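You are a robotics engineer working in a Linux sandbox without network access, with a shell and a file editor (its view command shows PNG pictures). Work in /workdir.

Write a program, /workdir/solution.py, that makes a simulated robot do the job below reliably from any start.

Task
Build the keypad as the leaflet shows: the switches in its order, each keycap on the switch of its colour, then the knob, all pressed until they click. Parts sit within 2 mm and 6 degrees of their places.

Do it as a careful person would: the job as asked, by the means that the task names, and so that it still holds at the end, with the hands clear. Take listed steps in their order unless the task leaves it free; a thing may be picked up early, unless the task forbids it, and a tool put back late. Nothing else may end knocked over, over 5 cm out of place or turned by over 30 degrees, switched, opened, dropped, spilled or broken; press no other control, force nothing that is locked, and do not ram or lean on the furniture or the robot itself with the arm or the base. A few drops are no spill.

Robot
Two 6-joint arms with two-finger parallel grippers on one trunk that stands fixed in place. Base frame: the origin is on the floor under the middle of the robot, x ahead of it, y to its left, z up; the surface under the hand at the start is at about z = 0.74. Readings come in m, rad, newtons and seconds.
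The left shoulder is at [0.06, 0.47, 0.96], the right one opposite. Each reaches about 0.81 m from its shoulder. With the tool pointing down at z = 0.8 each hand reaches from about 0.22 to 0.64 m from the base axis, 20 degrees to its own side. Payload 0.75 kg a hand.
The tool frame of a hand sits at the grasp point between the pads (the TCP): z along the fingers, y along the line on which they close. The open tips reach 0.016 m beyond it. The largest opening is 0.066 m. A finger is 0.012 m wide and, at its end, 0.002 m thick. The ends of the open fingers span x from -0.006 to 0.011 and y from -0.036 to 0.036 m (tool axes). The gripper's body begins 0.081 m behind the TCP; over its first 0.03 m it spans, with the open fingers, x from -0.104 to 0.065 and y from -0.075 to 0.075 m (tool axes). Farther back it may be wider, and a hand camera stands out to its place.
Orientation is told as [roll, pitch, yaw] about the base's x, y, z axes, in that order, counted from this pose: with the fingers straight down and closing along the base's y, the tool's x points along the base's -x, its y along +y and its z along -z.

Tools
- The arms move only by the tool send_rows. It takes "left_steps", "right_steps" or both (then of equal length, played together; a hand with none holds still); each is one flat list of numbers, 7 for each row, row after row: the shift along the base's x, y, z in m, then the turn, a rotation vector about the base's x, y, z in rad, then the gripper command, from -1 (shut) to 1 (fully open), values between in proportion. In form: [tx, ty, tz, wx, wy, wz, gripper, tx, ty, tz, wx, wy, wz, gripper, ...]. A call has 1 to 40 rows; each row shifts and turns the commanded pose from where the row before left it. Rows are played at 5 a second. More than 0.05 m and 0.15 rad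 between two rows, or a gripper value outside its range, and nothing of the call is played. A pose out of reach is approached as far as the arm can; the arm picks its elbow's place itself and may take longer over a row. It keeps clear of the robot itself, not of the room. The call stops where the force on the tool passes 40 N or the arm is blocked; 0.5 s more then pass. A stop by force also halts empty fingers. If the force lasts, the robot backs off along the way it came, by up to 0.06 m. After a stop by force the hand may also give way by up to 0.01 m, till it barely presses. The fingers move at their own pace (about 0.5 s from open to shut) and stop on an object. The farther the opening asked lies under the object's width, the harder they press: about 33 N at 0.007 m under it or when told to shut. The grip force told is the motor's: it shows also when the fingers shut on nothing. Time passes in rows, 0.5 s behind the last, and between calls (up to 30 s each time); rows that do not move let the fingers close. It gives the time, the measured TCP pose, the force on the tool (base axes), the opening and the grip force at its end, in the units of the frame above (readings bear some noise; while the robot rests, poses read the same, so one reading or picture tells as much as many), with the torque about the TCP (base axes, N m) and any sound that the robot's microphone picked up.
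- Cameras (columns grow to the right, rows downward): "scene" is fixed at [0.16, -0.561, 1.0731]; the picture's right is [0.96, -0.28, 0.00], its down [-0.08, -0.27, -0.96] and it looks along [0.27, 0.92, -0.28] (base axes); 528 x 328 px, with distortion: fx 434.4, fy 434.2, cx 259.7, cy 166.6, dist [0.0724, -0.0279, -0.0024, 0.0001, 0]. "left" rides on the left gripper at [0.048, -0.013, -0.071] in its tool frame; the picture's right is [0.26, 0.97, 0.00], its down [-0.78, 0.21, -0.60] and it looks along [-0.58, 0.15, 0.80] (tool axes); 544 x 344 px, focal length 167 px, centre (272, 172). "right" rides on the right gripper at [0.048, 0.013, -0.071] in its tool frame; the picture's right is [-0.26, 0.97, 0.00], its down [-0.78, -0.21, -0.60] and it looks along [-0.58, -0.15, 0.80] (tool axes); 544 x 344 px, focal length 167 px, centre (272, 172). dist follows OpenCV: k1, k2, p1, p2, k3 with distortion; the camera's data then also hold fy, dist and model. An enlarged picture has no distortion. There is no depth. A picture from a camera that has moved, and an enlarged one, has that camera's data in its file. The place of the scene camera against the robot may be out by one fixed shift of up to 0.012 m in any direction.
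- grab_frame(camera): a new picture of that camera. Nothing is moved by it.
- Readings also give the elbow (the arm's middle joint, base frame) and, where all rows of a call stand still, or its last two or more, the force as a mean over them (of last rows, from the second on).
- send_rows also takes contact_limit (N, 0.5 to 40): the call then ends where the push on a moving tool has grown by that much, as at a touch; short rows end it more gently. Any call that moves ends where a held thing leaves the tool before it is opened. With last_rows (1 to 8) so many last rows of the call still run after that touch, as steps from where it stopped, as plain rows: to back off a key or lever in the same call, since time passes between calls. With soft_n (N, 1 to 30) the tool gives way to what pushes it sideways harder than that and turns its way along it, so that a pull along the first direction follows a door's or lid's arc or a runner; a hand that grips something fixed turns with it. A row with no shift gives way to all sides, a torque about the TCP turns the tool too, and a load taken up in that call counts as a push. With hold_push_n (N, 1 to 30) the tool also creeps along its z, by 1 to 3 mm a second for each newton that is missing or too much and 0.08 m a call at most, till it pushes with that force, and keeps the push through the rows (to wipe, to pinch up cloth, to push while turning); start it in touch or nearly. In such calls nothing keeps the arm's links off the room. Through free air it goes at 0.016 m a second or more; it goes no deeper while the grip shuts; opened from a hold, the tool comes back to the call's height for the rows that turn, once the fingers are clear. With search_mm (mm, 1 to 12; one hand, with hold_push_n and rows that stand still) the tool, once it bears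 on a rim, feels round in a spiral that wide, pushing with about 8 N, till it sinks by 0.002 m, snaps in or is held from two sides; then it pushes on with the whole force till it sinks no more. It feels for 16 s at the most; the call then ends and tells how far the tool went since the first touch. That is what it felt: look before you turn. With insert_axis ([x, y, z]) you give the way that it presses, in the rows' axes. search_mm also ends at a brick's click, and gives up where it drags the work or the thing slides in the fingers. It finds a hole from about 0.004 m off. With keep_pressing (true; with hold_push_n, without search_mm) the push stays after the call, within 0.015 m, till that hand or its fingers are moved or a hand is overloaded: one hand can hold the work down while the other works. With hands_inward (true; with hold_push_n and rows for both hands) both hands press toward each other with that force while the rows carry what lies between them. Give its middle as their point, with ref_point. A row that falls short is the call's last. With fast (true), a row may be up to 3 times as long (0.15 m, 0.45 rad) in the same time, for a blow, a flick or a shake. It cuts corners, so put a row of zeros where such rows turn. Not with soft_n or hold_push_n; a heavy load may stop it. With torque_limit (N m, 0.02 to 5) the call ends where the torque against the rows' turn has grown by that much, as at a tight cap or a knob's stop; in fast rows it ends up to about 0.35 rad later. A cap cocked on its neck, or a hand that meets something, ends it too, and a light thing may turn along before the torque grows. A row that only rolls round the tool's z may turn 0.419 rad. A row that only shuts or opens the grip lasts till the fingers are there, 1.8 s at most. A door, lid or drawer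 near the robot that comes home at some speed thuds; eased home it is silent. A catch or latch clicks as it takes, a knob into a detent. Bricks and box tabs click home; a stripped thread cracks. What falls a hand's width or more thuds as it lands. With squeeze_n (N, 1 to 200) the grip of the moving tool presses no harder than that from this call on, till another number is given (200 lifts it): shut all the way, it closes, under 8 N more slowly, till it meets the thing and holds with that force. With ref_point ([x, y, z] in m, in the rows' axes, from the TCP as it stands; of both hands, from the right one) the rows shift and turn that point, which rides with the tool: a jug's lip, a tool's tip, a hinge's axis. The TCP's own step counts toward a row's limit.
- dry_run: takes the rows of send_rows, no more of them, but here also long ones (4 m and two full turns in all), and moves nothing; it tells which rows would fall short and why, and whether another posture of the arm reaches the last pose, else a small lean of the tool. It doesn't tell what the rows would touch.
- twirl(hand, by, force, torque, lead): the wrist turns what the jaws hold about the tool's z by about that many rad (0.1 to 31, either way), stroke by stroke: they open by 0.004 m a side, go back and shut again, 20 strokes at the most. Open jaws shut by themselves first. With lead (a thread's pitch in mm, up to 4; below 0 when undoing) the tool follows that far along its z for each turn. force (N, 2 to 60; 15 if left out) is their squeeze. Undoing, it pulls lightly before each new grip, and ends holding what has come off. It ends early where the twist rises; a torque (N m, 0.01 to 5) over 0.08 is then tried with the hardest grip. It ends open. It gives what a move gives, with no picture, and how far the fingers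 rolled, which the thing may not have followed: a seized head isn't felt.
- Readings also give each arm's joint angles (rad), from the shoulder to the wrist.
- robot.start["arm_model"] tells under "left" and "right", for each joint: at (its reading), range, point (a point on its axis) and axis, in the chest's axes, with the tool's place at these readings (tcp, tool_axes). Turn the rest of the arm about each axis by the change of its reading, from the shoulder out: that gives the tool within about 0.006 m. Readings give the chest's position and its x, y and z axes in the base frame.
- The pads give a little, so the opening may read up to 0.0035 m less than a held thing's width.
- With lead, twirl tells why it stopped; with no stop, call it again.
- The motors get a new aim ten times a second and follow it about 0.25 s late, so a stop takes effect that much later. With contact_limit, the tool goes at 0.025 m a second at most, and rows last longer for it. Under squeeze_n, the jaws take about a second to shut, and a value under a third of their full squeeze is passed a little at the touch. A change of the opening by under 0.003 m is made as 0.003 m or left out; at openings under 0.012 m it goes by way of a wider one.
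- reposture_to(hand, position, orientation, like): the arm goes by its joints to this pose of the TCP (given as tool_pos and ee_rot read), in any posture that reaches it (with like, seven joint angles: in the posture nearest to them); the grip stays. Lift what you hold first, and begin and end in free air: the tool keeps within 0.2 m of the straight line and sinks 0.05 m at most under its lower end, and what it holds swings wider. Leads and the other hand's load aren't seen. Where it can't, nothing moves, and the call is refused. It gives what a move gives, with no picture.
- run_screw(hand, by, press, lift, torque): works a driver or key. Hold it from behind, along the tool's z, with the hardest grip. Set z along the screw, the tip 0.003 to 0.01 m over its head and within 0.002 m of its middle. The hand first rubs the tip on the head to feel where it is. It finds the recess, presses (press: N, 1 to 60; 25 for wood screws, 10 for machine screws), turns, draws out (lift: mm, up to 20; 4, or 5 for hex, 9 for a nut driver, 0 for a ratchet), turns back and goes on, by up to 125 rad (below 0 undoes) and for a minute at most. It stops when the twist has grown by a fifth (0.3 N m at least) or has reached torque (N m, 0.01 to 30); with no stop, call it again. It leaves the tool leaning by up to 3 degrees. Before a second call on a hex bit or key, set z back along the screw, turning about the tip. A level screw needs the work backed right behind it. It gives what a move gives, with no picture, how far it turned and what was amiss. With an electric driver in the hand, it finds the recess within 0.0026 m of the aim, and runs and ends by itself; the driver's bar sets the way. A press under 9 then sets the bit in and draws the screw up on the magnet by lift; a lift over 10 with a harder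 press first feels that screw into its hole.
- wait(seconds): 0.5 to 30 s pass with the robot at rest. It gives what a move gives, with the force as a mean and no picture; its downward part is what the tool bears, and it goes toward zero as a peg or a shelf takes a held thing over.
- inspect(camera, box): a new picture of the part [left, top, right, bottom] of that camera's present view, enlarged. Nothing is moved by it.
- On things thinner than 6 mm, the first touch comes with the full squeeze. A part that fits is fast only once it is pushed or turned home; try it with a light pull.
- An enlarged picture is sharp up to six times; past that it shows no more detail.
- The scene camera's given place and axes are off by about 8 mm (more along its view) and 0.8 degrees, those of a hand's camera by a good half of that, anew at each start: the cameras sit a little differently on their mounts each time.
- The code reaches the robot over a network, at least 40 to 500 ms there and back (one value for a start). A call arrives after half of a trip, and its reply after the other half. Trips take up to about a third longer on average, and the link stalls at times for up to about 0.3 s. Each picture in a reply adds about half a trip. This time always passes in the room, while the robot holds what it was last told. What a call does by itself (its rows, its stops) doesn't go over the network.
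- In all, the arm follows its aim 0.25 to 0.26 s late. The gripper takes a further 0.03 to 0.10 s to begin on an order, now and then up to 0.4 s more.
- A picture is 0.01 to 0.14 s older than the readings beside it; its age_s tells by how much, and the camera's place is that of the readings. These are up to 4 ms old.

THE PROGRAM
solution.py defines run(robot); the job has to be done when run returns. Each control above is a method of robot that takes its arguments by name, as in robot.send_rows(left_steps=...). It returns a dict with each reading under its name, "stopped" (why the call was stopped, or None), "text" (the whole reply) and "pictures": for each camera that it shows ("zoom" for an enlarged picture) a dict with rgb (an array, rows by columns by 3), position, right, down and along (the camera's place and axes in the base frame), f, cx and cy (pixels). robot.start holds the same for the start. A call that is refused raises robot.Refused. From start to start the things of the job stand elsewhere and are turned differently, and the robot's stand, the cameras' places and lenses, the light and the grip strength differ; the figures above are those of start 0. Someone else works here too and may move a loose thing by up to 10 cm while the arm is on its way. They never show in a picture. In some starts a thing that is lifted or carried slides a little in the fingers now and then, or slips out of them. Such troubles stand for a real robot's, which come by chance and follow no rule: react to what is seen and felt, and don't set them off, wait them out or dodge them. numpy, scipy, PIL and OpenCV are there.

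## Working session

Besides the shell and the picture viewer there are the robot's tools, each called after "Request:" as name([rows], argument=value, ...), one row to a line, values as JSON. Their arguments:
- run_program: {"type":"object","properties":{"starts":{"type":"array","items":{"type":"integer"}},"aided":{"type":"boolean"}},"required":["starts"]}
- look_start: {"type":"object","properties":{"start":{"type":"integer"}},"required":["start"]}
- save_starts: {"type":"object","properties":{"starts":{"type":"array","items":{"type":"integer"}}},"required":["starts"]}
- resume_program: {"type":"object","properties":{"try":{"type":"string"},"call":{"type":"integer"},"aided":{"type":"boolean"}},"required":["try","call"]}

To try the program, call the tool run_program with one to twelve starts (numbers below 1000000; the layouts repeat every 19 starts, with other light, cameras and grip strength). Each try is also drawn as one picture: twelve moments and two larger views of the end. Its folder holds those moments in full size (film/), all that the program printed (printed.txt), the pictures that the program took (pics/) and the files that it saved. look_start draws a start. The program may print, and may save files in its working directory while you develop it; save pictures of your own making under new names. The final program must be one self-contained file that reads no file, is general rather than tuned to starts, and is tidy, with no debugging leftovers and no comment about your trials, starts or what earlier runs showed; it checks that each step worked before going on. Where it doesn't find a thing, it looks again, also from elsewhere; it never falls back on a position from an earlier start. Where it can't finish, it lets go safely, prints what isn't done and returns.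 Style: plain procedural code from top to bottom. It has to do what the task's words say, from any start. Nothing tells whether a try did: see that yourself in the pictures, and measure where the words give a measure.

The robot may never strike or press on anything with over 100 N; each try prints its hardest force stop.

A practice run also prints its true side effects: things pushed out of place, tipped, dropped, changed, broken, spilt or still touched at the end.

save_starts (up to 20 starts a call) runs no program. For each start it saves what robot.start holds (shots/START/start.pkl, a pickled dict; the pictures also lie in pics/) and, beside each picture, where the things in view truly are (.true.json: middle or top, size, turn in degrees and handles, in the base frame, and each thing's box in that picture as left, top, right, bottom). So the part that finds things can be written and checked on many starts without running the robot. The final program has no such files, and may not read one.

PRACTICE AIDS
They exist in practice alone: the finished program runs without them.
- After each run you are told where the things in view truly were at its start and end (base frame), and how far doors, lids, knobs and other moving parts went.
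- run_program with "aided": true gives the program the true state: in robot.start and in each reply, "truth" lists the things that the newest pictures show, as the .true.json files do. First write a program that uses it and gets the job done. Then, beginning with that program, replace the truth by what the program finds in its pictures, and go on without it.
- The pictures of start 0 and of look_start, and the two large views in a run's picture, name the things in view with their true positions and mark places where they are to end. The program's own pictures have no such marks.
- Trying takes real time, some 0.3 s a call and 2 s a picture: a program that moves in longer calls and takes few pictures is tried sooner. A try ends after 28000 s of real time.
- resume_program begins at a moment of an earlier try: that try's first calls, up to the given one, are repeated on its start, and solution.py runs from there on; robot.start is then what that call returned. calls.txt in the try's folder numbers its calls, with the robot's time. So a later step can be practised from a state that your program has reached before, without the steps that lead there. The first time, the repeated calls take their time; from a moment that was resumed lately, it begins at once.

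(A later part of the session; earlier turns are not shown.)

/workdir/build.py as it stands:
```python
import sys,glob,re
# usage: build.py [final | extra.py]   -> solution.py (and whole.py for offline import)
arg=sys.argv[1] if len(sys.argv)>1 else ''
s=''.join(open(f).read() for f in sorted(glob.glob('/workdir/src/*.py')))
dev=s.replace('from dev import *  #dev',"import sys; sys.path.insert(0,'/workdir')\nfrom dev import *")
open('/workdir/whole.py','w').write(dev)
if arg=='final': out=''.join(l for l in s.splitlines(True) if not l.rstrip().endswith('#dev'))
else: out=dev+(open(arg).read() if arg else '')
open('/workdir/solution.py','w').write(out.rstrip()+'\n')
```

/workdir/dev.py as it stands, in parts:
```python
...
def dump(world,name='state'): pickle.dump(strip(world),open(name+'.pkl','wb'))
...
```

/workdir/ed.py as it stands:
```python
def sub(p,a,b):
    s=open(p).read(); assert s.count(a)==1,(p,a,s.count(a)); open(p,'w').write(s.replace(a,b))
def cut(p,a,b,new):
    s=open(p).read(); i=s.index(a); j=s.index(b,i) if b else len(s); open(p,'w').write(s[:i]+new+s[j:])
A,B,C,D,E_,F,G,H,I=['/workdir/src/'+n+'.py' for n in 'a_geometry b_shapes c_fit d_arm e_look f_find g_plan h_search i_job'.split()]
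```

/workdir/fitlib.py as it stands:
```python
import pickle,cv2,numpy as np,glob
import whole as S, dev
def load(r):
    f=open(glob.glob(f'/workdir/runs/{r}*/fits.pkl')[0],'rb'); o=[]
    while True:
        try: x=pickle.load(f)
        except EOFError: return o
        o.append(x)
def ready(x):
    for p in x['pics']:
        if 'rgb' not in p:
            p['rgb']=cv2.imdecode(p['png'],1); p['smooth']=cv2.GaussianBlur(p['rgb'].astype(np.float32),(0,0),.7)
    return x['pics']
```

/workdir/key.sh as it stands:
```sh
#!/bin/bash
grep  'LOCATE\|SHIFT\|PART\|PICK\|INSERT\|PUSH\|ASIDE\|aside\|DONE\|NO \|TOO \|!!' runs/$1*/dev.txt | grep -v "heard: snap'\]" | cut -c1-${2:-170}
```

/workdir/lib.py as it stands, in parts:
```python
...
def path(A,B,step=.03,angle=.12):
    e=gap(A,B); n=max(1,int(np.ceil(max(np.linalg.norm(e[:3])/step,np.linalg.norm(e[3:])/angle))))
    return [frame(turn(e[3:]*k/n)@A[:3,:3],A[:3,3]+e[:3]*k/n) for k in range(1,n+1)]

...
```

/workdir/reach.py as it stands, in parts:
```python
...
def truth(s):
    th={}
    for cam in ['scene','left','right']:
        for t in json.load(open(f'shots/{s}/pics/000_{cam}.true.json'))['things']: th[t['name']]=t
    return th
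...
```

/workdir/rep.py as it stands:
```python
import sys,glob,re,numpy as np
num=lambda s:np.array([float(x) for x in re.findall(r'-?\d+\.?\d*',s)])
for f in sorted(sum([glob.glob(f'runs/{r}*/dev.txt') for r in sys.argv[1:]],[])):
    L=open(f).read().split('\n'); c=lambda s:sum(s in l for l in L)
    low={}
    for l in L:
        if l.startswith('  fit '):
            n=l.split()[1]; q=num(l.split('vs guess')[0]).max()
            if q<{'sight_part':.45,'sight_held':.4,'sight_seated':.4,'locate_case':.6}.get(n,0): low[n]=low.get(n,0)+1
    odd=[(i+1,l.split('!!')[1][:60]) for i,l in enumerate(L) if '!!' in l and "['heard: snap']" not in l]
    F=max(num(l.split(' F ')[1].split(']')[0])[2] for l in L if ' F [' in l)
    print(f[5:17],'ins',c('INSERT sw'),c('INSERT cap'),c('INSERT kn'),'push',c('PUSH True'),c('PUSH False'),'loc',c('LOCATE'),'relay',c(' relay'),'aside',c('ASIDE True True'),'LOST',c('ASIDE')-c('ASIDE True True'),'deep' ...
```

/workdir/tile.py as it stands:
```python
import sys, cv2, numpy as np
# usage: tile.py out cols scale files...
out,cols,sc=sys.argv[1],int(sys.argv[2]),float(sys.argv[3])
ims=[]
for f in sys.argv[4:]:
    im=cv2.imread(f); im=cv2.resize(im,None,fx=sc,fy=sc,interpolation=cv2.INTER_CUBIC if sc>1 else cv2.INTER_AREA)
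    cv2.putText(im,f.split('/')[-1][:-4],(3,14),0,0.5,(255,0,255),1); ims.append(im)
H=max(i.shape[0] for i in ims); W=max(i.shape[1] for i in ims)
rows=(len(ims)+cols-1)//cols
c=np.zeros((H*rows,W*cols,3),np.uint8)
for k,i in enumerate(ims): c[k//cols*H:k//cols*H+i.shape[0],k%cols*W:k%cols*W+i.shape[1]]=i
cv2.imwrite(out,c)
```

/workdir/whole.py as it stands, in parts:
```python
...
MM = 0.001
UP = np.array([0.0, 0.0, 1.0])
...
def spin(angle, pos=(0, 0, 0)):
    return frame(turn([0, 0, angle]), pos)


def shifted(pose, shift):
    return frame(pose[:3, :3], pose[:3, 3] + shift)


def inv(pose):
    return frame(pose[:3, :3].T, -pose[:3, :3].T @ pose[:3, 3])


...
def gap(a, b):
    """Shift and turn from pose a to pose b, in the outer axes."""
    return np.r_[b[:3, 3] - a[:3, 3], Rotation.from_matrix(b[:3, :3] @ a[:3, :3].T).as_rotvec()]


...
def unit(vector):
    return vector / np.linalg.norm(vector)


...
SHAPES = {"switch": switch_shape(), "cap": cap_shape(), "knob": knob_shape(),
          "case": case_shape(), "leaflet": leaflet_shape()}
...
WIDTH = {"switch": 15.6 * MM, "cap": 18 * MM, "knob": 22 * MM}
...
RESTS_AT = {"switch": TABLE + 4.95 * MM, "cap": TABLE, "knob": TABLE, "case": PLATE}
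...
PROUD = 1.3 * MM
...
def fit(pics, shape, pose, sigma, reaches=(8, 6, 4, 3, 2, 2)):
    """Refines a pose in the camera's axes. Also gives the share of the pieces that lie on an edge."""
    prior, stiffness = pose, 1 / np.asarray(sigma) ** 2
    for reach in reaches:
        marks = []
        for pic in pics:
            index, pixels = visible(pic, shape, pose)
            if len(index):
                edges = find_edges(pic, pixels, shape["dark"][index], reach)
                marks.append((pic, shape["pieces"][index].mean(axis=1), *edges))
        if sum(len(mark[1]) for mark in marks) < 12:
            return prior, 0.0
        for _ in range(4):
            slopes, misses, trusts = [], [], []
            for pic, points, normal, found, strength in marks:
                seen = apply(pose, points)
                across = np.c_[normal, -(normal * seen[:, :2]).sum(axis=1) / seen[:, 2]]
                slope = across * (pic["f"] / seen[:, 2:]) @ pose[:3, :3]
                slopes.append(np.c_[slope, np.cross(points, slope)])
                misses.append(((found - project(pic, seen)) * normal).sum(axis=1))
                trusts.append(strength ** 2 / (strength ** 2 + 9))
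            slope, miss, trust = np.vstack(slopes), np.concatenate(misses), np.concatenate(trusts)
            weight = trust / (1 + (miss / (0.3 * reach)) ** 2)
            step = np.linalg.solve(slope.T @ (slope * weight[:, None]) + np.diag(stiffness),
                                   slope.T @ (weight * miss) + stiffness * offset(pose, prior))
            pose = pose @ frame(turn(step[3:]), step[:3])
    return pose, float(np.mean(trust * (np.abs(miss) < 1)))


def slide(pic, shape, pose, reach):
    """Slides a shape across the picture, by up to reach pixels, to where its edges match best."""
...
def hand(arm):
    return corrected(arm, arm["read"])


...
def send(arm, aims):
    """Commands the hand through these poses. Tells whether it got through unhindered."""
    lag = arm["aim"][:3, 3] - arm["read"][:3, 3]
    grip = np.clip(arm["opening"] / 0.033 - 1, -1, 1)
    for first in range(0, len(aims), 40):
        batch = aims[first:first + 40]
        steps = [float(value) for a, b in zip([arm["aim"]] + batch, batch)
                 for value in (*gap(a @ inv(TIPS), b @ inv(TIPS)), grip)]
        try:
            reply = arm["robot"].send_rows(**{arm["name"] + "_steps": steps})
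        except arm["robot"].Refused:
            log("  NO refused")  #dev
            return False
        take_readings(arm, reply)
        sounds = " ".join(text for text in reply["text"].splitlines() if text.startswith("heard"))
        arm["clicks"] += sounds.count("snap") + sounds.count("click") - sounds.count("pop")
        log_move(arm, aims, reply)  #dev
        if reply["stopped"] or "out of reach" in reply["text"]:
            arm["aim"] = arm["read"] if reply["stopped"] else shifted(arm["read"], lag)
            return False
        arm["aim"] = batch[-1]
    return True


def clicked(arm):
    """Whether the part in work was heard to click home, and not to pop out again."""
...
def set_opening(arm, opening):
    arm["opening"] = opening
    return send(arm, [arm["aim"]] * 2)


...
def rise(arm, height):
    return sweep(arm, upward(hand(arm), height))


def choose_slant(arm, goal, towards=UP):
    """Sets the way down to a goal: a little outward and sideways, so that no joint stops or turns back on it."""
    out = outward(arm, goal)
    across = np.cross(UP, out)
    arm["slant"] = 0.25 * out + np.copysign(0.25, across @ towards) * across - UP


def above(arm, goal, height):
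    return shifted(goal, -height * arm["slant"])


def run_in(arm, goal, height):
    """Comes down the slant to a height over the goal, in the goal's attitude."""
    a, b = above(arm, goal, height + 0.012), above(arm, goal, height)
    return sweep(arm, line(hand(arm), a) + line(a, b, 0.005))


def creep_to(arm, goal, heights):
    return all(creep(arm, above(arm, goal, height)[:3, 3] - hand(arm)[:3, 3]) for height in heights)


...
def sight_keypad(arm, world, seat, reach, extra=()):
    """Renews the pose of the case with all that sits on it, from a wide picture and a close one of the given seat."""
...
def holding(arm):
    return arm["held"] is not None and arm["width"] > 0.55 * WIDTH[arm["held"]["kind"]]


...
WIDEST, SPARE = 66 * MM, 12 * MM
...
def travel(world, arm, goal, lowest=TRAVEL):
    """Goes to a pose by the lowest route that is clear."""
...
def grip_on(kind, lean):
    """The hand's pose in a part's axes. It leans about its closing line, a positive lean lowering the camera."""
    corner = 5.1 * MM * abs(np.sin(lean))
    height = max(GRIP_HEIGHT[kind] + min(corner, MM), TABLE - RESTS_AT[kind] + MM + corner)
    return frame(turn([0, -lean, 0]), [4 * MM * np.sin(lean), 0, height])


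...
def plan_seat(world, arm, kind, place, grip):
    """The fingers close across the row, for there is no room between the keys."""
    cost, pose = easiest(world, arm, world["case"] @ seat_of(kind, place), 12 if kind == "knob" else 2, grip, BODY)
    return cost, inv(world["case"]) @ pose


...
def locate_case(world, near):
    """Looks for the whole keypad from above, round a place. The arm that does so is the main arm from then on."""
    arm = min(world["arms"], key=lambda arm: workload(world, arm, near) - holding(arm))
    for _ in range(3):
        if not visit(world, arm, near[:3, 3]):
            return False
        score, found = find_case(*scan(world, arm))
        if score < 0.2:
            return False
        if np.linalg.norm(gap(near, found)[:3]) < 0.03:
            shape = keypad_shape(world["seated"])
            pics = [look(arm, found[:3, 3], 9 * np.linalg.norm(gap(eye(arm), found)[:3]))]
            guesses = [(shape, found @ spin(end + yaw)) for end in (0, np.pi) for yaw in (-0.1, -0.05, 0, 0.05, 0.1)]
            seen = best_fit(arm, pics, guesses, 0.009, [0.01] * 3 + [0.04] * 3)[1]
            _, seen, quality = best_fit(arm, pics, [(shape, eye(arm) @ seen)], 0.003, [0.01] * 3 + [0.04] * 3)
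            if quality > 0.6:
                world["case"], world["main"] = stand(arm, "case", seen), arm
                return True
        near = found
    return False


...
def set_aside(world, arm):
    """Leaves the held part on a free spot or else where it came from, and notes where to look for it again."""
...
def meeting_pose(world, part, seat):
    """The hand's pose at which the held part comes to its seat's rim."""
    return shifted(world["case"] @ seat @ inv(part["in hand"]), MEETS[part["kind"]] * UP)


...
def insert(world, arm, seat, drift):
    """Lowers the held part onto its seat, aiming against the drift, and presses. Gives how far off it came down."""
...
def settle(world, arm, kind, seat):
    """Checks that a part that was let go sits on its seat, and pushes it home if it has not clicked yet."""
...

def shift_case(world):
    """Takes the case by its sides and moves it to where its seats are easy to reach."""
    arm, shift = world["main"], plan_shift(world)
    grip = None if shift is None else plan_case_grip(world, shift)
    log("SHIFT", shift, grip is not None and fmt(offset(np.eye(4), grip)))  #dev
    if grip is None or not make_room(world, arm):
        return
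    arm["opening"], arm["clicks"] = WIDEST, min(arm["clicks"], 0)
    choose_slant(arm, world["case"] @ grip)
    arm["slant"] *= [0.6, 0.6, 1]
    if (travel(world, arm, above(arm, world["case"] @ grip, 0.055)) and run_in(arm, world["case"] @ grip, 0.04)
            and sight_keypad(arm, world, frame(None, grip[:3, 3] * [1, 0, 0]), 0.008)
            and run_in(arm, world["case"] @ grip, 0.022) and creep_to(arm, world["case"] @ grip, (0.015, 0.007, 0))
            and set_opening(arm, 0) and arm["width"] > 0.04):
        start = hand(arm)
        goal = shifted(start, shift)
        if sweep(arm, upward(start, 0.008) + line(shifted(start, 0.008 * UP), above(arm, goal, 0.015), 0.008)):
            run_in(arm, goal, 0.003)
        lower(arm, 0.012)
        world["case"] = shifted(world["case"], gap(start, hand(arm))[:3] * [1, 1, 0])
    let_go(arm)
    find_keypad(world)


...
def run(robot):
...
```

```bash
cd /workdir && python3 - <<'E'
from ed import *
sub(I,'''    for _ in range(4):
        lifted''','''    for _ in range(3):
        lifted''')
sub(I,'''def shift_case(world):''','''def take_back(world, arm, part, seat):
    """Grips a part on its seat as it was held before, for one that is cocked there does not go home."""
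    goal = shifted(world["case"] @ seat @ inv(part["in hand"]), PROUD * UP)
    world["failed"].append(goal)
    log("  TAKE BACK")  #dev
    if run_in(arm, goal, 0.015) and creep_to(arm, goal, (0.01, 0.005, 0)) and gap(goal, hand(arm))[2] < 2 * MM:
        arm["held"] = part
        set_opening(arm, 0)
    else:
        rise(arm, 0.028)


def shift_case(world):''')
sub(I,'''                return True
        elif arm["held"]:
''','''                return True
            take_back(world, arm, part, seat)
        if arm["held"]:
''')
E
sed -i 's/\\|DONE/\\|TAKE\\|DONE/' key.sh; python3 build.py; cp -r src tmp/src_044
```

```text
(no output)
```

Request:
run_program(starts=[312])

```text
start 312: the program ran to its end; ended at 909 s after 731 calls; force stops 0; side effects: none; picture: runs/044_start312/film.png
truly, at the start (base frame, m): keypad case middle [0.338, 0.14, 0.756], turned 163.0 degrees; green key switch middle [0.424, -0.047, 0.748], turned 71.0 degrees; green keycap middle [0.313, 0.361, 0.746], turned -75.0 degrees; red keycap middle [0.462, 0.101, 0.746], turned -62.0 degrees; white key switch middle [0.373, 0.298, 0.748], turned 102.0 degrees; white keycap middle [0.299, 0.054, 0.746], turned -71.0 degrees; blue key switch middle [0.396, 0.06, 0.748], turned 54.0 degrees; blue keycap middle [0.466, 0.165, 0.746], turned -71.0 degrees; yellow key switch middle [0.473, -0.114, 0.748], turned -82.0 degrees; yellow keycap middle [0.349, 0.066, 0.746], turned -105.0 degrees; keypad knob middle [0.28, 0.238, 0.748], turned 38.0 degrees; keypad leaflet middle [0.711, 0.13, 0.873], turned -99.0 degrees
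truly, at the end (base frame, m): keypad case middle [0.335, 0.138, 0.756], turned 163.0 degrees; green key switch middle [0.387, 0.12, 0.762], turned 162.0 degrees; green keycap middle [0.387, 0.12, 0.772], turned -106.0 degrees; red key switch middle [0.369, 0.126, 0.762], turned -17.0 degrees; red keycap middle [0.369, 0.126, 0.772], turned -18.0 degrees; white key switch middle [0.351, 0.131, 0.762], turned 73.0 degrees; white keycap middle [0.351, 0.131, 0.772], turned -17.0 degrees; blue key switch middle [0.332, 0.137, 0.762], turned 73.0 degrees; blue keycap middle [0.332, 0.137, 0.772], turned -18.0 degrees; yellow key switch middle [0.314, 0.143, 0.762], turned -18.0 degrees; yellow keycap middle [0.314, 0.143, 0.772], turned -108.0 degrees; keypad knob middle [0.281, 0.153, 0.769], turned 24.0 degrees; speaker volume knob middle [0.625, -0.495, 0.91], turned to 0.0 degrees (shut 0.0, open 270.0)
truly, parts that move: speaker volume knob turns from 0 (shut) to 270 (open) degrees: 0 at the start, 0 to 0 on the way, 0 at the end
The keypad is built.
```

```bash
cd /workdir && ./key.sh 044_start312 | head -16; python3 rep.py 044; cat exp_res2.py; grep -n "" runs/043_start312/calls.txt | sed -n '92,104p' | cut -c1-120
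```

```text
LOCATE green switch
  PART green switch [419.08 -56.64] 64 tilt 0
PICK left relay lean 0.39 twist 90 cost 0.46 radius 0.637 tipped 0
ASIDE True True
  aside [326.13  25.23 745.86] [ 11.17 -19.35   0.  ] [0. 0. 0.]
      sweep<run_in l t77.7 at [314.6  29.7 768. ] lag [-8.74  6.33  5.7   1.73  1.66  0.09] F [-3.4  8.2  1. ] w 14.4 !! ["left hand out of reach, approached as far as th
  aside [424.34 -51.95 745.86] [-10.4  -20.05   0.  ] [-0.86  0.15  0.  ]
LOCATE green switch
  PART green switch [422.81 -46.39] 74 tilt 0
PICK right relay lean 0.0 twist 90 cost 0.01 radius 0.558 tipped 0
ASIDE True True
  aside [324.    23.77 744.94] [0. 0. 0.] [0. 0. 0.]
LOCATE green switch
  PART green switch [322.15  17.27] 80 tilt 0
PICK left direct lean 0.0 twist 180 cost 0.01 radius 0.523 tipped 0
  INSERT switch True [ 0.37  0.74  0.13 -0.3   0.38  0.16]
044_start312 ins 5 7 1 push 3 0 loc 14 relay 3 aside 3 LOST 0 deep 0 no 0 case 1 shift 0 Fmax 36.4 {'sight_held': 1} (82, ' ["left hand out of reach, approached as far as the arm can:')

_run = run
def run(robot):
    if "arm_model" not in robot.start:
        import pickle, os
        log("keys", list(robot.start))
        s = pickle.load(open("/workdir/shots/229/start.pkl", "rb"))
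        class R:
            def __getattr__(self, k): return getattr(robot, k)
        r = R(); r.start = {**s, **robot.start}
        if "left_tool_pos" not in robot.start: r.start.update(robot.wait(seconds=0.5))
        return _run(r)
    _run(robot)

PRE = [("switch", 0), ("switch", 1)]
_find, _install = find_keypad, install
def find_keypad(world):
    if not world["seated"]: world["seated"] += [(k, seat_of(k, p)) for k, p in PRE]
    return _find(world)
def install(world, kind, colour, place):
    if len(world["seated"]) >= 4: return False
    return (kind, place) in PRE or _install(world, kind, colour, place)
92:92 137.2 s send_rows
93:93 139.3 s send_rows
94:94 139.4 s inspect
95:95 139.7 s inspect
96:96 140.0 s inspect
97:97 141.3 s send_rows
98:98 143.0 s send_rows
99:99 144.3 s send_rows
100:100 145.5 s send_rows
101:101 146.8 s send_rows
102:102 147.8 s send_rows
103:103 148.9 s send_rows
104:104 150.0 s send_rows
```

Request:
save_starts(starts=[312])

```text
shots/312: start.pkl, pics/000_scene.true.json, pics/000_right.true.json, pics/000_left.true.json
```

```bash
cd /workdir && python3 - <<'E'
s=open('exp_res2.py').read()
s=s[:s.index('PRE =')].replace('shots/229','shots/312')+'''
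_install = install
def install(world, kind, colour, place):
    if len(world["seated"]) >= 1: return False
    arm = world["main"]; grip = grip_on("switch", 0)
    cost, seat = plan_seat(world, arm, kind, place, grip)
    part = {"kind": kind, "colour": colour, "in hand": inv(grip), "taken at": spin(0, [.32, .02, RESTS_AT["switch"]]), "tilt": 0}
    goal = meeting_pose(world, part, seat); arm["opening"] = WIDTH[kind] + SPARE
    choose_slant(arm, goal, -world["case"][:3, 0])
    travel(world, arm, above(arm, goal, 0.042)); run_in(arm, goal, 0.028); sight_keypad(arm, world, seat, 0.008)
    run_in(arm, goal, 0.015); rise(arm, 0.005)
    if not settle(world, arm, kind, seat):
        take_back(world, arm, part, seat)
        if arm["held"]:
            log("ASIDE", holding(arm), arm["width"])
            set_aside(world, arm)
    return _install(world, kind, colour, place)
'''
open('exp_res3.py','w').write(s)
E
python3 build.py exp_res3.py
```

```text
(no output)
```

Request:
resume_program(try="043_start312", call=96)

```text
start 312: the program ran to its end; ended at 344 s after 152 calls; force stops 0; side effects: none; picture: runs/046_start312/film.png
truly, at the start (base frame, m): keypad case middle [0.338, 0.14, 0.756], turned 163.0 degrees; green key switch middle [0.424, -0.047, 0.748], turned 71.0 degrees; green keycap middle [0.313, 0.361, 0.746], turned -75.0 degrees; red keycap middle [0.462, 0.101, 0.746], turned -62.0 degrees; white key switch middle [0.373, 0.298, 0.748], turned 102.0 degrees; white keycap middle [0.299, 0.054, 0.746], turned -71.0 degrees; blue key switch middle [0.396, 0.06, 0.748], turned 54.0 degrees; blue keycap middle [0.466, 0.165, 0.746], turned -71.0 degrees; yellow key switch middle [0.473, -0.114, 0.748], turned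 -82.0 degrees; yellow keycap middle [0.349, 0.066, 0.746], turned -105.0 degrees; keypad knob middle [0.28, 0.238, 0.748], turned 38.0 degrees; keypad leaflet middle [0.711, 0.13, 0.873], turned -99.0 degrees
truly, at the end (base frame, m): keypad case middle [0.338, 0.141, 0.756], turned 163.0 degrees; green key switch middle [0.39, 0.124, 0.762], turned -106.0 degrees; green keycap middle [0.313, 0.361, 0.746], turned -75.0 degrees; red key switch middle [0.552, 0.072, 0.748], turned -33.0 degrees; red keycap middle [0.462, 0.101, 0.746], turned -62.0 degrees; white key switch middle [0.373, 0.298, 0.748], turned 102.0 degrees; white keycap middle [0.299, 0.054, 0.746], turned -71.0 degrees; blue key switch middle [0.396, 0.06, 0.748], turned 54.0 degrees; blue keycap middle [0.466, 0.165, 0.746], turned -71.0 degrees; yellow key switch middle [0.473, -0.114, 0.748], turned -82.0 degrees; yellow keycap middle [0.349, 0.066, 0.746], turned -105.0 degrees; keypad knob middle [0.28, 0.238, 0.748], turned 38.0 degrees; speaker volume knob middle [0.625, -0.495, 0.91], turned to 0.0 degrees (shut 0.0, open 270.0)
truly, parts that move: speaker volume knob turns from 0 (shut) to 270 (open) degrees: 0 at the start, 0 to 0 on the way, 0 at the end
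Not done: red switch, white switch, blue switch, yellow switch, green cap, red cap, white cap, blue cap, yellow cap, black knob.
```

```bash
cd /workdir && ./key.sh 046_start312; grep -A14 "TAKE" runs/046_start312/dev.txt | cut -c1-160; grep "held" runs/046_start312/dev.txt | cut -c1-140
```

```text
  PUSH False [ 1.56  0.23 13.09 -0.2   0.96 -0.05]
  PUSH False [-0.07 -0.7  13.15 -0.13  1.68  0.06]
  PUSH False [-0.95  1.22 13.3  -0.64  0.88 -0.03]
  TAKE BACK
ASIDE True 0.0144
  aside [420.   184.   744.75] [0. 0. 0.] [0. 0. 0.]
LOCATE green switch
  PART green switch [422.37 179.52] 60 tilt 0
PICK left direct lean 0.0 twist -90 cost 0.0 radius 0.464 tipped 0
  INSERT switch True [ 0.26 -0.42  0.23  0.22 -0.3   0.05]
DONE 1
  TAKE BACK
      sweep<run_in l t269.7 at [387.5 119.7 777.8] lag [ 4.35 -5.04 15.07 -1.75 -1.57  0.22] F [-2.   1.9  1.1] w 28.0
      creep<<genexpr> l t271.0 at [388.1 119.3 772.5] lag [ 5.66 -6.3  17.47 -1.95 -1.73  0.22] F [-0.5 -0.5  1.9] w 28.0
      creep<<genexpr> l t272.2 at [389.6 120.1 765. ] lag [ 6.69 -6.69 17.36 -1.95 -1.73  0.22] F [ 1.4 -0.7  1.3] w 28.0
      creep<<genexpr> l t273.5 at [389.5 120.7 760. ] lag [ 5.82 -6.42 17.26 -1.95 -1.61  0.22] F [-0.8 -0.9  2.4] w 28.0
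      set_opening<take_back l t274.8 at [389.6 121.2 759.6] lag [ 5.9  -5.9  16.86 -1.85 -1.52  0.22] F [-1.56  0.8   3.56] w 14.4
ASIDE True 0.0144
  aside [420.   184.   744.75] [0. 0. 0.] [0. 0. 0.]
  travel left 0.065 [7, 2, 1]
      sweep<travel l t277.8 at [397.1 185.6 794.3] lag [ 5.78 -4.3  13.33 -1.76 -1.07  0.6 ] F [ 2.9 -2.3  0.1] w 14.4
      sweep<run_in l t279.5 at [404.5 180.7 787.5] lag [ 0.76 -3.62 13.65 -1.64 -0.44  0.21] F [-5.3  3.5  1.5] w 14.4
      sweep<run_in l t281.2 at [413.3 184.6 764. ] lag [ 0.57 -2.44 15.11 -1.75 -0.69  0.2 ] F [-3.6  3.3  1.4] w 14.4
      creep<<genexpr> l t282.6 at [416.8 183.7 751.6] lag [ 0.14 -2.44 13.92 -1.64 -0.62  0.32] F [-4.3  3.1  1.7] w 14.4
      creep<lower l t283.7 at [417.6 183.4 749.5] lag [ 0.59 -2.78 14.32 -1.64 -0.62  0.32] F [-4.5  3.5  1.3] w 14.4
      creep<lower l t284.8 at [418.2 182.8 748.1] lag [ 0.83 -3.42 15.42 -1.64 -0.62  0.32] F [-3.7  3.6  0.9] w 14.4
  fit sight_held [0.67 0.46 0.67 0.67] vs guess [ 1.75 -0.86  2.32 -0.43 -0.79 -0.18] tilt [-0.9  0.9  0. ] 1.8
  held [-0.93  0.31  0.21  0.06  0.9  -0.17] width 0.0144
  fit sight_held [0.71 0.51 0.7  0.67] vs guess [ 0.05 -0.03  0.07 -0.05 -0.3   0.06] tilt [-0.4  2.2  0. ] 2.0
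  held [-0.99  0.31  0.28 -0.02  1.2  -0.11] width 0.0144
  fit sight_held [0.7  0.5  0.71 0.71] vs guess [ 1.07 -0.16  2.02 -0.04 -0.12 -0.  ] tilt [-0.4  2.1  0. ] 2.1
  held [-0.91  0.32  0.08 -0.03  1.33 -0.11] width 0.0144
```

```bash
cd /workdir && awk '/DONE 5/{f=1} f' runs/044_start312/dev.txt | grep "held \[\|sight_held\|aim miss\|INSERT\|PUSH\|PICK\|lowered\|at rim\|DONE\|seated c" | cut -c1-120 | sed 's/vs guess.*//' | grep -B22 -A10 -m2 "INSERT cap False" | head -70
```

```text
DONE 5
PICK left direct lean 0.0 twist 0 cost 0.07 radius 0.274 tipped 0
  fit sight_held [0.67 0.67 0.41 0.34] 
  held [-0.8   0.21 -0.19 -0.27  0.45  0.35] width 0.0168
  fit sight_held [0.71 0.69 0.64 0.52] 
  held [-0.79  0.19 -0.17 -0.41  0.35  0.39] width 0.0168
  aim miss [ 2.77 -0.23  0.    0.63  0.55 -0.21]
  fit sight_held [0.65 0.65 0.64 0.32] 
  held [-0.82  0.16 -0.13 -0.56  0.4   0.34] width 0.0168
  aim miss [ 1.15  1.4   0.   -0.48 -0.59  0.08]
  fit sight_held [0.71 0.71 0.63 0.32] 
  held [-0.82  0.13 -0.1  -0.68  0.31  0.34] width 0.0168
  aim miss [-1.96  2.47  0.    0.77  0.54 -0.08]
  at rim [-0.18  0.12  3.23 -0.5  -0.84  0.04] [-0.2 -0.7  4.9]
  lowered [ 0.89 -0.22  3.12 -0.61 -1.01  0.04] [-0.5  0.9 10.3]
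  INSERT cap False [ 2.95  3.63 -0.78 -0.78 -1.    0.38]
  fit sight_held [0.39 0.38 0.35 0.34] 
  held [ 1.    0.69  0.8  -0.93  2.52  0.52] width 0.0168
  fit sight_held [0.41 0.37 0.33 0.37] 
  held [ 0.99  0.68  0.94 -0.74  1.72  0.53] width 0.0168
  fit sight_held [0.41 0.32 0.41 0.32] 
  held [ 1.    0.31  0.35 -0.81  5.48  0.62] width 0.0168
  aim miss [ 0.36 -0.34  0.   -1.38 -3.51 -0.4 ]
  fit sight_held [0.53 0.37 0.5  0.28] 
  held [-0.09  0.61  1.01 -1.19 14.73  0.27] width 0.0168
  aim miss [ 1.66 -2.84  0.   -3.62 -8.47  0.38]
--
PICK left direct lean 0.0 twist -90 cost 0.01 radius 0.484 tipped 0
  fit sight_held [0.66 0.67 0.73 0.73] 
  held [ 1.11  0.52 -3.01 -0.22 -0.23 -0.25] width 0.0168
  fit sight_held [0.67 0.71 0.72 0.51] 
  held [ 0.43  0.2  -1.05  0.2  -1.11 -0.18] width 0.0168
  aim miss [ 0.69  1.66  0.   -0.36  0.6  -0.04]
  fit sight_held [0.76 0.78 0.76 0.69] 
  held [ 0.05 -0.06 -0.03  0.12 -1.5  -0.09] width 0.0168
  aim miss [ 0.1   0.44  0.    0.04  0.31 -0.22]
  at rim [-1.12 -0.99  2.56  0.09 -0.35  0.24] [-4.2  2.9  0.9]
  lowered [-0.55 -1.31  1.16 -0.02 -0.35  0.25] [-5.9  3.6  7.3]
  INSERT cap True [-0.96 -1.46  0.07 -0.02 -0.18  0.02]
  seated cap [-0.52 -0.09  0.8   0.25  0.52  0.41]
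DONE 8
PICK left direct lean 0.0 twist -90 cost 0.01 radius 0.512 tipped 0
  fit sight_held [0.7  0.69 0.63 0.62] 
  held [-1.58  0.06 -0.82  0.29 -0.38 -0.12] width 0.0168
  fit sight_held [0.7  0.7  0.68 0.69] 
  held [-1.63  0.   -0.72  0.33 -0.36 -0.14] width 0.0168
  aim miss [ 0.11  1.07  0.   -0.16 -0.15  0.03]
  at rim [-1.38 -2.55  3.23 -0.11  0.05  0.03] [-3.7  3.   2.5]
  lowered [-0.66 -2.81  3.12 -0.17 -0.12  0.04] [-3.7  4.2  5.6]
  INSERT cap False [ 1.54 -3.66  2.81 -0.17 -0.24  0.04]
  fit sight_held [0.71 0.71 0.69 0.67] 
  held [-1.65  0.01 -0.63  0.43 -0.45 -0.07] width 0.0168
  fit sight_held [0.62 0.63 0.63 0.63] 
  held [-1.58  0.07 -0.91  0.45 -0.21 -0.13] width 0.0168
  aim miss [-0.14  1.25  0.   -0.34 -0.14  0.12]
  at rim [-0.13  0.62  2.92  0.17  0.24 -0.2 ] [-3.2  3.6  2.1]
  lowered [ 0.58  0.3   0.72  0.17  0.24 -0.2 ] [-4.9  4.4  5.7]
  INSERT cap True [ 0.32  0.02 -0.57 -0.06  0.36 -0.37]
  seated cap [-0.59 -0.07  0.67  0.29  0.98  0.  ]
DONE 9
```

```bash
cd /workdir && awk '/DONE 5/{f=1} f' runs/044_start312/dev.txt | awk '/sight_held/{n++} n>=3' | grep -v "^     \[" | cut -c1-150 | sed 's/vs guess.*//' | awk '/DONE 6/{exit} 1' | sed -n '1,40p'; awk '/DONE 5/{f=1} f' runs/044_start312/dev.txt | awk '/DONE 6/{exit} 1' | grep "held \[\|aim miss\|INSERT\|lowered\|at rim\|seated c"| tail -7 | cut -c1-120
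```

```text
  fit sight_held [0.65 0.65 0.64 0.32] 
  held [-0.82  0.16 -0.13 -0.56  0.4   0.34] width 0.0168
  aim miss [ 1.15  1.4   0.   -0.48 -0.59  0.08]
      sweep<run_in l t561.1 at [389.5 118.4 784.1] lag [-3.15 -0.07  3.    2.03  0.23  0.94] F [-4.2  4.   2.4] w 16.8
      creep<<genexpr> l t562.4 at [391.8 117.9 780.6] lag [-1.72 -1.37  5.01  1.65 -0.03  1.  ] F [-2.5  0.8  1.1] w 16.8
      creep<<genexpr> l t563.6 at [393.3 116.4 776.1] lag [-0.55 -4.05  7.5   1.43 -0.37  0.94] F [ 0.  -1.5  2.5] w 16.8
  fit sight_keypad [0.55] 
  fit sight_held [0.71 0.71 0.63 0.32] 
  held [-0.82  0.13 -0.1  -0.68  0.31  0.34] width 0.0168
  aim miss [-1.96  2.47  0.    0.77  0.54 -0.08]
      creep<<genexpr> l t565.7 at [394.5 119.2 769.3] lag [ 0.04 -3.6   7.97  1.43 -0.37  0.94] F [-0.2 -0.7  4.9] w 16.8
  at rim [-0.18  0.12  3.23 -0.5  -0.84  0.04] [-0.2 -0.7  4.9]
      creep<lower l t566.8 at [395.4 118.5 769.2] lag [ 0.51 -4.33 10.37  1.25 -0.47  0.94] F [-0.5  0.9 10.3] w 16.8
  lowered [ 0.89 -0.22  3.12 -0.61 -1.01  0.04] [-0.5  0.9 10.3]
      press<insert l t567.8 at [395.8 118.3 769.2] lag [ 3.35 -6.66 15.03  0.6  -1.16  0.93] F [-1.9  0.  10.6] w 16.8
      press<insert l t568.9 at [396.5 118.2 769.2] lag [ 6.45 -8.94 19.7   0.07 -1.72  0.87] F [ 1.  -1.  15.3] w 16.8
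      press<insert l t569.9 at [396.7 118.7 768.3] lag [  9.04 -10.6   23.47  -0.39  -2.26   0.81] F [-0.4 -0.2 18.3] w 16.8
      press<insert l t571.0 at [397.5 120.  766.8] lag [ 12.19 -11.53  26.64  -0.71  -2.66   0.81] F [ 0.6 -0.4 18.5] w 16.8
      press<insert l t572.0 at [398.7 120.7 765.5] lag [ 15.8  -12.95  30.01  -1.31  -3.25   0.98] F [ 4.  -2.6 21.3] w 16.8
      press<insert l t573.1 at [398.9 121.3 765.2] lag [ 18.36 -14.49  34.38  -1.66  -3.7    1.03] F [ 2.7 -2.5 23.5] w 16.8
      press<insert l t574.2 at [399.  121.2 765.1] lag [ 20.86 -16.75  38.95  -2.11  -4.23   0.97] F [ 5.  -1.5 27.6] w 16.8
      press<insert l t575.2 at [398.9 121.4 765. ] lag [ 23.2  -18.73  43.53  -2.62  -4.62   1.08] F [-0.8  1.4 31.3] w 16.8
      press<insert l t576.3 at [399.  121.4 764.9] lag [ 25.65 -20.86  48.1   -3.24  -5.01   1.32] F [-1.5  2.3 34.2] w 16.8
      press<insert l t577.4 at [399.  121.5 764.9] lag [ 26.86 -21.86  50.35  -3.52  -5.     1.29] F [-1.7  3.5 36.4] w 16.8
  pressed False [-1.7  3.5 36.4] cmd 38.0
      press<insert l t579.2 at [398.8 121.1 765.3] lag [ 3.99 -1.69  6.47  1.1  -0.4   1.28] F [ 2.5 -2.3  5.7] w 16.8
  INSERT cap False [ 2.95  3.63 -0.78 -0.78 -1.    0.38]
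  travel left 0.065 [6, 1, 1]
      sweep<travel l t581.7 at [372.3 119.  807.3] lag [ 0.42 -0.05 -5.08  2.53  0.57  1.  ] F [ 4.83 -5.09 -1.74] w 16.8
      sweep<run_in l t583.4 at [386.  121.1 797.3] lag [-2.1   0.31  3.61  1.99 -0.    0.63] F [-4.2  2.6  0.8] w 16.8
  fit sight_held [0.39 0.38 0.35 0.34] 
  held [ 1.    0.69  0.8  -0.93  2.52  0.52] width 0.0168
  travel left 0.065 [4, 1, 1]
      sweep<travel l t585.8 at [379.2 120.8 808.9] lag [ 0.55  4.34 -7.09  2.75  0.93  0.89] F [ 2.82 -2.34 -2.67] w 16.8
      sweep<run_in l t587.5 at [384.7 117.4 798.5] lag [-3.01 -0.57  3.76  1.63  0.08  0.88] F [-2.9  2.1  1.4] w 16.8
  fit sight_held [0.41 0.37 0.33 0.37] 
  held [ 0.99  0.68  0.94 -0.74  1.72  0.53] width 0.0168
  fit sight_keypad [0.89 0.89 0.89] 
  fit sight_keypad [0.88 0.86] 
      sweep<run_in l t590.3 at [384.7 119.6 783.9] lag [-1.82 -1.02  5.1   1.56  0.22  1.16] F [-1.1  0.8  1.2] w 16.8
  fit sight_held [0.63 0.6  0.64 0.62] vs guess [-1.78  0.37  1.9   0.    1.16 -0.23] tilt [-0.7  1.3  0. ] 0.7
  held [-0.23  0.55  1.07 -1.7  15.78  0.09] width 0.0168
  aim miss [ 0.39 -1.83  0.   -0.03 -1.32 -0.  ]
  at rim [-0.8   0.11  2.64 -0.52  1.27  0.08] [-3.7  3.9  2.1]
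  lowered [ 0.8  -0.19  0.24 -0.63  1.1   0.11] [-3.9  2.9  2.8]
  INSERT cap True [ 1.35  0.46 -1.37 -1.01  1.4   1.09]
  seated cap [ 0.52 -0.11 -0.97 -2.03 -0.89  0.48]
```

```bash
cd /workdir && cat > tmp/t_cap.py <<'E'
import glob,re,numpy as np,sys
num=lambda s:np.array([float(x) for x in re.findall(r'-?\d+\.?\d*',s)])
rows=[]
for f in sorted(sum([glob.glob(f'runs/{r}*/dev.txt') for r in sys.argv[1:]],[])):
    L=[l for l in open(f)]
    for i,l in enumerate(L):
        if l.startswith('PICK'): H=[]
        if l.startswith('  held'): H.append(num(l)[2])
        if l.startswith('  lowered'): low=num(l)
        if l.startswith('  INSERT'):
            nxt=[]
            for m in L[i+1:]:
                if m.startswith(('  INSERT','DONE','LOCATE')): nxt.append(m.split()[0]); break
                if m.startswith('  PUSH'): nxt.append('P'+m.split()[1][0])
            rows.append((f[5:17],l.split()[1],l.split()[2],list(H),low,num(l),' '.join(nxt)))
for k in ('cap',):
    R=[r for r in rows if r[1]==k]
    print('low z, clicked',np.percentile([r[4][2] for r in R if r[2]=='True'],[0,1,5,50,90,95,99,100]).round(1))
    for r in R:
        if abs(r[5][2])>1.9 or r[2]=='False' or r[4][2]>2.2: print('  ',r[0],r[2][0],'held z',np.array(r[3][-4:]),'low',r[4][:3],'end',r[5][:3],r[6])
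E
python3 tmp/t_cap.py 028 029 042 043 044 | cut -c1-140
```

```text
low z, clicked [-0.8 -0.4 -0.1  0.8  1.6  2.2  3.1  4. ]
   028_start247 T held z [-1.72 -1.5  -0.84  1.88] low [ 0.19 -1.39  4.03] end [-0.19 -1.52  3.13] DONE
   028_start249 T held z [-1.58 -1.71 -1.99  0.15] low [-1.32  0.07  2.64] end [-1.76 -0.16  1.05] DONE
   028_start249 T held z [-1.62 -1.87 -2.1  -3.78] low [ 2.32 -0.04 -0.76] end [ 1.94 -0.12 -2.46] DONE
   028_start255 F held z [-2.1  -2.08 -2.02] low [-2.57  0.98  0.37] end [-2.27  0.67  0.18] PT DONE
   028_start256 T held z [-3.27 -2.15] low [-0.46  0.85  0.21] end [-0.79  0.85 -2.38] DONE
   028_start265 T held z [-1.62 -1.7 ] low [ 1.01 -2.32  2.87] end [ 1.18 -0.29 -1.22] DONE
   042_start286 T held z [-2.43 -3.27 -3.19] low [-0.77  1.25  0.05] end [-1.    1.07 -2.14] DONE
   042_start287 T held z [-1.68 -1.57] low [-0.24  0.42  3.11] end [-0.36 -0.26  0.79] DONE
   042_start290 T held z [-0.81 -0.7 ] low [-0.09  0.87  3.09] end [-0.05  0.95 -0.24] DONE
   042_start290 T held z [-0.56 -0.04] low [ 0.02 -0.35  2.91] end [ 0.16 -0.88  1.5 ] DONE
   042_start292 T held z [-2.34 -2.18 -2.19] low [ 0.95 -2.13  2.7 ] end [ 0.39 -1.03 -0.6 ] DONE
   042_start294 F held z [-1.81 -1.81 -1.71 -1.92] low [ 0.69 -1.17  4.03] end [ 1.   -1.22  0.13] PT DONE
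   042_start297 F held z [-1.46 -6.31 -1.52 -6.37] low [ 0.41 -2.43 -1.55] end [-0.44 -2.62 -1.74] INSERT
   042_start297 F held z [-1.41 -6.4  -1.54 -6.35] low [ 0.42  0.84 -1.83] end [ 0.24  2.02 -3.95] PT DONE
   042_start300 T held z [-0.69 -0.72] low [0.11 0.82 0.65] end [ 0.41  0.38 -6.27] DONE
   043_start307 T held z [-2.   -1.98] low [-3.21 -0.82  2.93] end [-2.24 -1.78 -0.57] DONE
   043_start316 F held z [-1.81 -1.51 -5.73 -5.65] low [-0.51  1.69 -0.59] end [-0.52  1.39 -3.11] PT DONE
   043_start318 F held z [-1.65 -2.09 -2.37] low [-2.98  0.8   2.51] end [-2.62  0.55  0.51] INSERT
   043_start320 T held z [-3.51 -3.08 -3.04] low [ 0.92 -0.71  1.24] end [ 0.   -0.42 -3.75] DONE
   043_start320 F held z [-2.32 -4.26 -2.55 -4.11] low [ 0.97  0.69 -0.77] end [ 1.3   0.39 -1.57] PT DONE
   043_start322 T held z [-1.05 -1.58 -1.56 -1.22] low [-0.35 -0.89  0.78] end [-0.4  -1.25 -2.04] DONE
   043_start322 T held z [-3.56 -3.44] low [-0.26  0.17  0.85] end [ 0.18  1.29 -2.35] DONE
   044_start312 F held z [-0.19 -0.17 -0.13 -0.1 ] low [ 0.89 -0.22  3.12] end [ 2.95  3.63 -0.78] INSERT
   044_start312 F held z [-0.82 -0.72] low [-0.66 -2.81  3.12] end [ 1.54 -3.66  2.81] INSERT
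```

```bash
cd /workdir && for r in 042_start297 043_start316 043_start320 043_start304; do grep -B2 "held \[ *[234]\.[0-9]* *-\?[0-9.]* *-[4-6]\." runs/$r/dev.txt | grep -v "^--" | cut -c1-75 | paste - - - | head -2 | sed "s/^/$r/"; done
```

```text
042_start297  fit sight_held [0.55 0.57 0.55 0.59] vs guess [-1.11  0.2  -0.64 -0.18  0	     [105]	  held [ 4.41  0.79 -6.31 -0.23 -9.73  0.22] width 0.0166
042_start297  fit sight_held [0.59 0.59 0.59 0.61] vs guess [-1.11  0.19 -0.65 -0.18  0	     [109]	  held [ 4.43  0.73 -6.37 -0.43 -9.67  0.4 ] width 0.0166
043_start316  fit sight_held [0.57 0.58 0.57 0.58] vs guess [-0.59  0.23  0.22 -0.4   0	     [110]	  held [ 2.82  0.45 -5.73  0.19 -8.47  0.33] width 0.0166
043_start316  fit sight_held [0.57 0.56 0.57 0.3 ] vs guess [ 0.    0.01  0.08 -0.04  0	     [112]	  held [ 2.8   0.44 -5.65  0.23 -8.58  0.26] width 0.0166
043_start320  fit sight_held [0.73 0.73 0.75 0.79] vs guess [-1.41 -0.29  2.35  0.31 -2	     [117]	  held [ 2.93  0.76 -4.26  0.6   0.22  0.08] width 0.0168
043_start320  fit sight_held [0.7  0.61 0.7  0.75] vs guess [-1.69 -0.45  2.7   0.03 -2	     [121]	  held [ 2.82  0.7  -4.11  0.43  0.35  0.1 ] width 0.0168
043_start304  fit sight_held [0.78 0.48 0.77 0.73] vs guess [-0.25  0.11 -3.48  4.63 -0	     [128]	  held [  3.75  -0.27  -6.03  -0.26 -10.27   0.45] width 0.0146
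043_start304  fit sight_held [0.7  0.64 0.66 0.62] vs guess [ 0.17 -0.15 -0.89  1.24  0	     [132]	  held [ 4.05 -0.1  -6.89 -0.36 -9.03  0.42] width 0.0146
```

```bash
cd /workdir && python3 tile.py tmp/t.png 2 1.3 runs/042_start297/105_sight_held.jpg runs/043_start316/110_sight_held.jpg runs/043_start320/117_sight_held.jpg runs/043_start304/128_sight_held.jpg; grep -B28 -A3 "\[128\]" runs/043_start304/dev.txt | grep "PICK\|PART\|before\|held\|sight_part" | cut -c1-140
```

```text
  PART white cap [524.76 364.84] 15 tilt 0
PICK left direct lean 0.26 twist 180 cost 0.34 radius 0.476 tipped 0
  fit sight_part [0.74 0.74 0.74 0.74] vs guess [-1.67 -1.45  0.    0.05  0.23 -0.07] tilt [ 0.4  0.9 -0. ] -2.5
  fit sight_part [0.62 0.62 0.62 0.62] vs guess [-0.41  0.29 -3.23 -0.17 -0.32  0.05] tilt [ 0.4  0.7 -0. ] -2.5
  before grip [-1.15 -0.22  1.  ] [-5.2  1.3  1.8]
  fit sight_held [0.78 0.48 0.77 0.73] vs guess [-0.25  0.11 -3.48  4.63 -0.04  0.5 ] tilt [ 0.6  1.  -0. ] -1.8
  held [  3.75  -0.27  -6.03  -0.26 -10.27   0.45] width 0.0146
```

View /workdir/tmp/t.png

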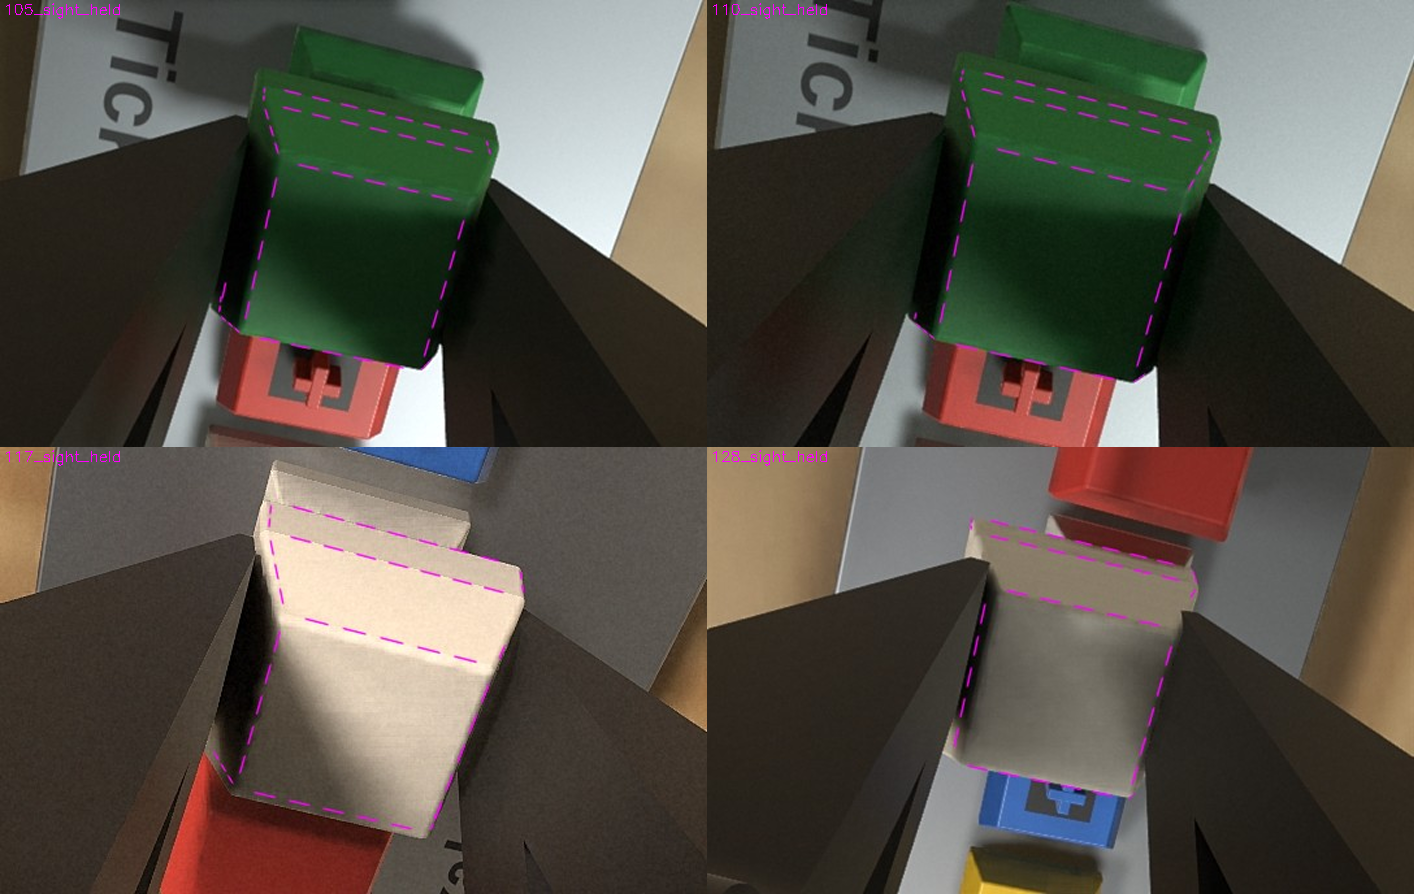

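```bash
cd /workdir && cat > tmp/t_depth.py <<'E'
import sys,glob,re,pickle; sys.path.insert(0,'/workdir')
from fitlib import *
from whole import *
from multiprocessing import Pool
num=lambda s:np.array([float(x) for x in re.findall(r'-?\d+\.?\d*',s)])
def job(run):
    L=open(run+'/dev.txt').read().split('\n'); truth={}
    for i,l in enumerate(L):
        if l.startswith('PICK'): H=[]; n=0
        if l.startswith('  fit sight_held'): H.append((int(num(L[i+1])[0]),num(L[i+2])[2]))
        if l.startswith('  INSERT'):
            n+=1
            if 'True' in l and abs(num(l)[2])<1.6:
                for k,_ in H: truth[k]=H[-1][1]-num(l)[2]
            H=[] if 'True' in l else H
    o=[]
    for r in load(run.split('/')[1]):
        if r['name']=='sight_held' and r['n'] in truth:
            pic=ready(r)[0]; M=r['arm']['mount']; ray=unit(r['pose'][:3,3]); dz=(M[:3,:3]@ray)[2]
            base=shifted(r['pose'],ray*(truth[r['n']]*MM-(M@r['pose'])[2,3])/dz); F=[]
            for s in (0,-2.5,2.5,5):
                g=shifted(base,s*MM*ray); sh=SHAPES[r['kind']]
                p,q=fit([pic],sh,slide(pic,sh,g,int(.004*pic['f']/np.linalg.norm(g[:3,3]))),[0.003]*3+[0.01,0.05,0.01])
                F.append((q,np.linalg.norm(p[:3,3])*1000,(M@p)[2,3]*1000-truth[r['n']]))
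            o.append((r['kind'],run,r['n'],np.array(F)))
    return o
if __name__=='__main__':
    O=sum(Pool(6).map(job,sorted(glob.glob('runs/04[234]*')+glob.glob('runs/028*'))),[]); pickle.dump(O,open('tmp/depth.pkl','wb'))
    for k in ('switch','cap','knob'):
        A=np.array([o[3] for o in O if o[0]==k]); print(k,len(A))
        for w in (-.01,0,.01,.02,.03,.05):
            e=A[np.arange(len(A)),(A[:,:,0]-w*A[:,:,1]).argmax(1),2]
            print('  w',w,'mean %.2f sd %.2f'%(e.mean(),e.std()),'far',(e<-2).sum(),(e<-3).sum(),'near',(e>2).sum(),(e>3).sum())
E
OMP_NUM_THREADS=1 python3 tmp/t_depth.py
```

```text
switch 242
  w -0.01 mean 0.17 sd 0.94 far 4 3 near 1 0
  w 0 mean 0.32 sd 0.56 far 0 0 near 3 0
  w 0.01 mean 0.33 sd 0.56 far 0 0 near 3 0
  w 0.02 mean 0.35 sd 0.59 far 0 0 near 4 0
  w 0.03 mean 0.37 sd 0.62 far 0 0 near 6 1
  w 0.05 mean 0.44 sd 0.74 far 0 0 near 12 4
cap 440
  w -0.01 mean -0.70 sd 0.80 far 20 9 near 1 0
  w 0 mean -0.58 sd 0.69 far 10 3 near 2 0
  w 0.01 mean -0.47 sd 0.75 far 5 0 near 8 1
  w 0.02 mean -0.39 sd 0.82 far 4 0 near 14 2
  w 0.03 mean -0.29 sd 0.94 far 4 0 near 22 5
  w 0.05 mean -0.06 sd 1.10 far 1 0 near 39 11
knob 56
  w -0.01 mean -0.29 sd 0.65 far 0 0 near 1 0
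  w 0 mean -0.29 sd 0.65 far 0 0 near 1 0
  w 0.01 mean -0.28 sd 0.65 far 0 0 near 1 0
  w 0.02 mean -0.27 sd 0.66 far 0 0 near 1 0
  w 0.03 mean -0.27 sd 0.66 far 0 0 near 1 0
  w 0.05 mean -0.13 sd 0.88 far 0 0 near 2 1
```

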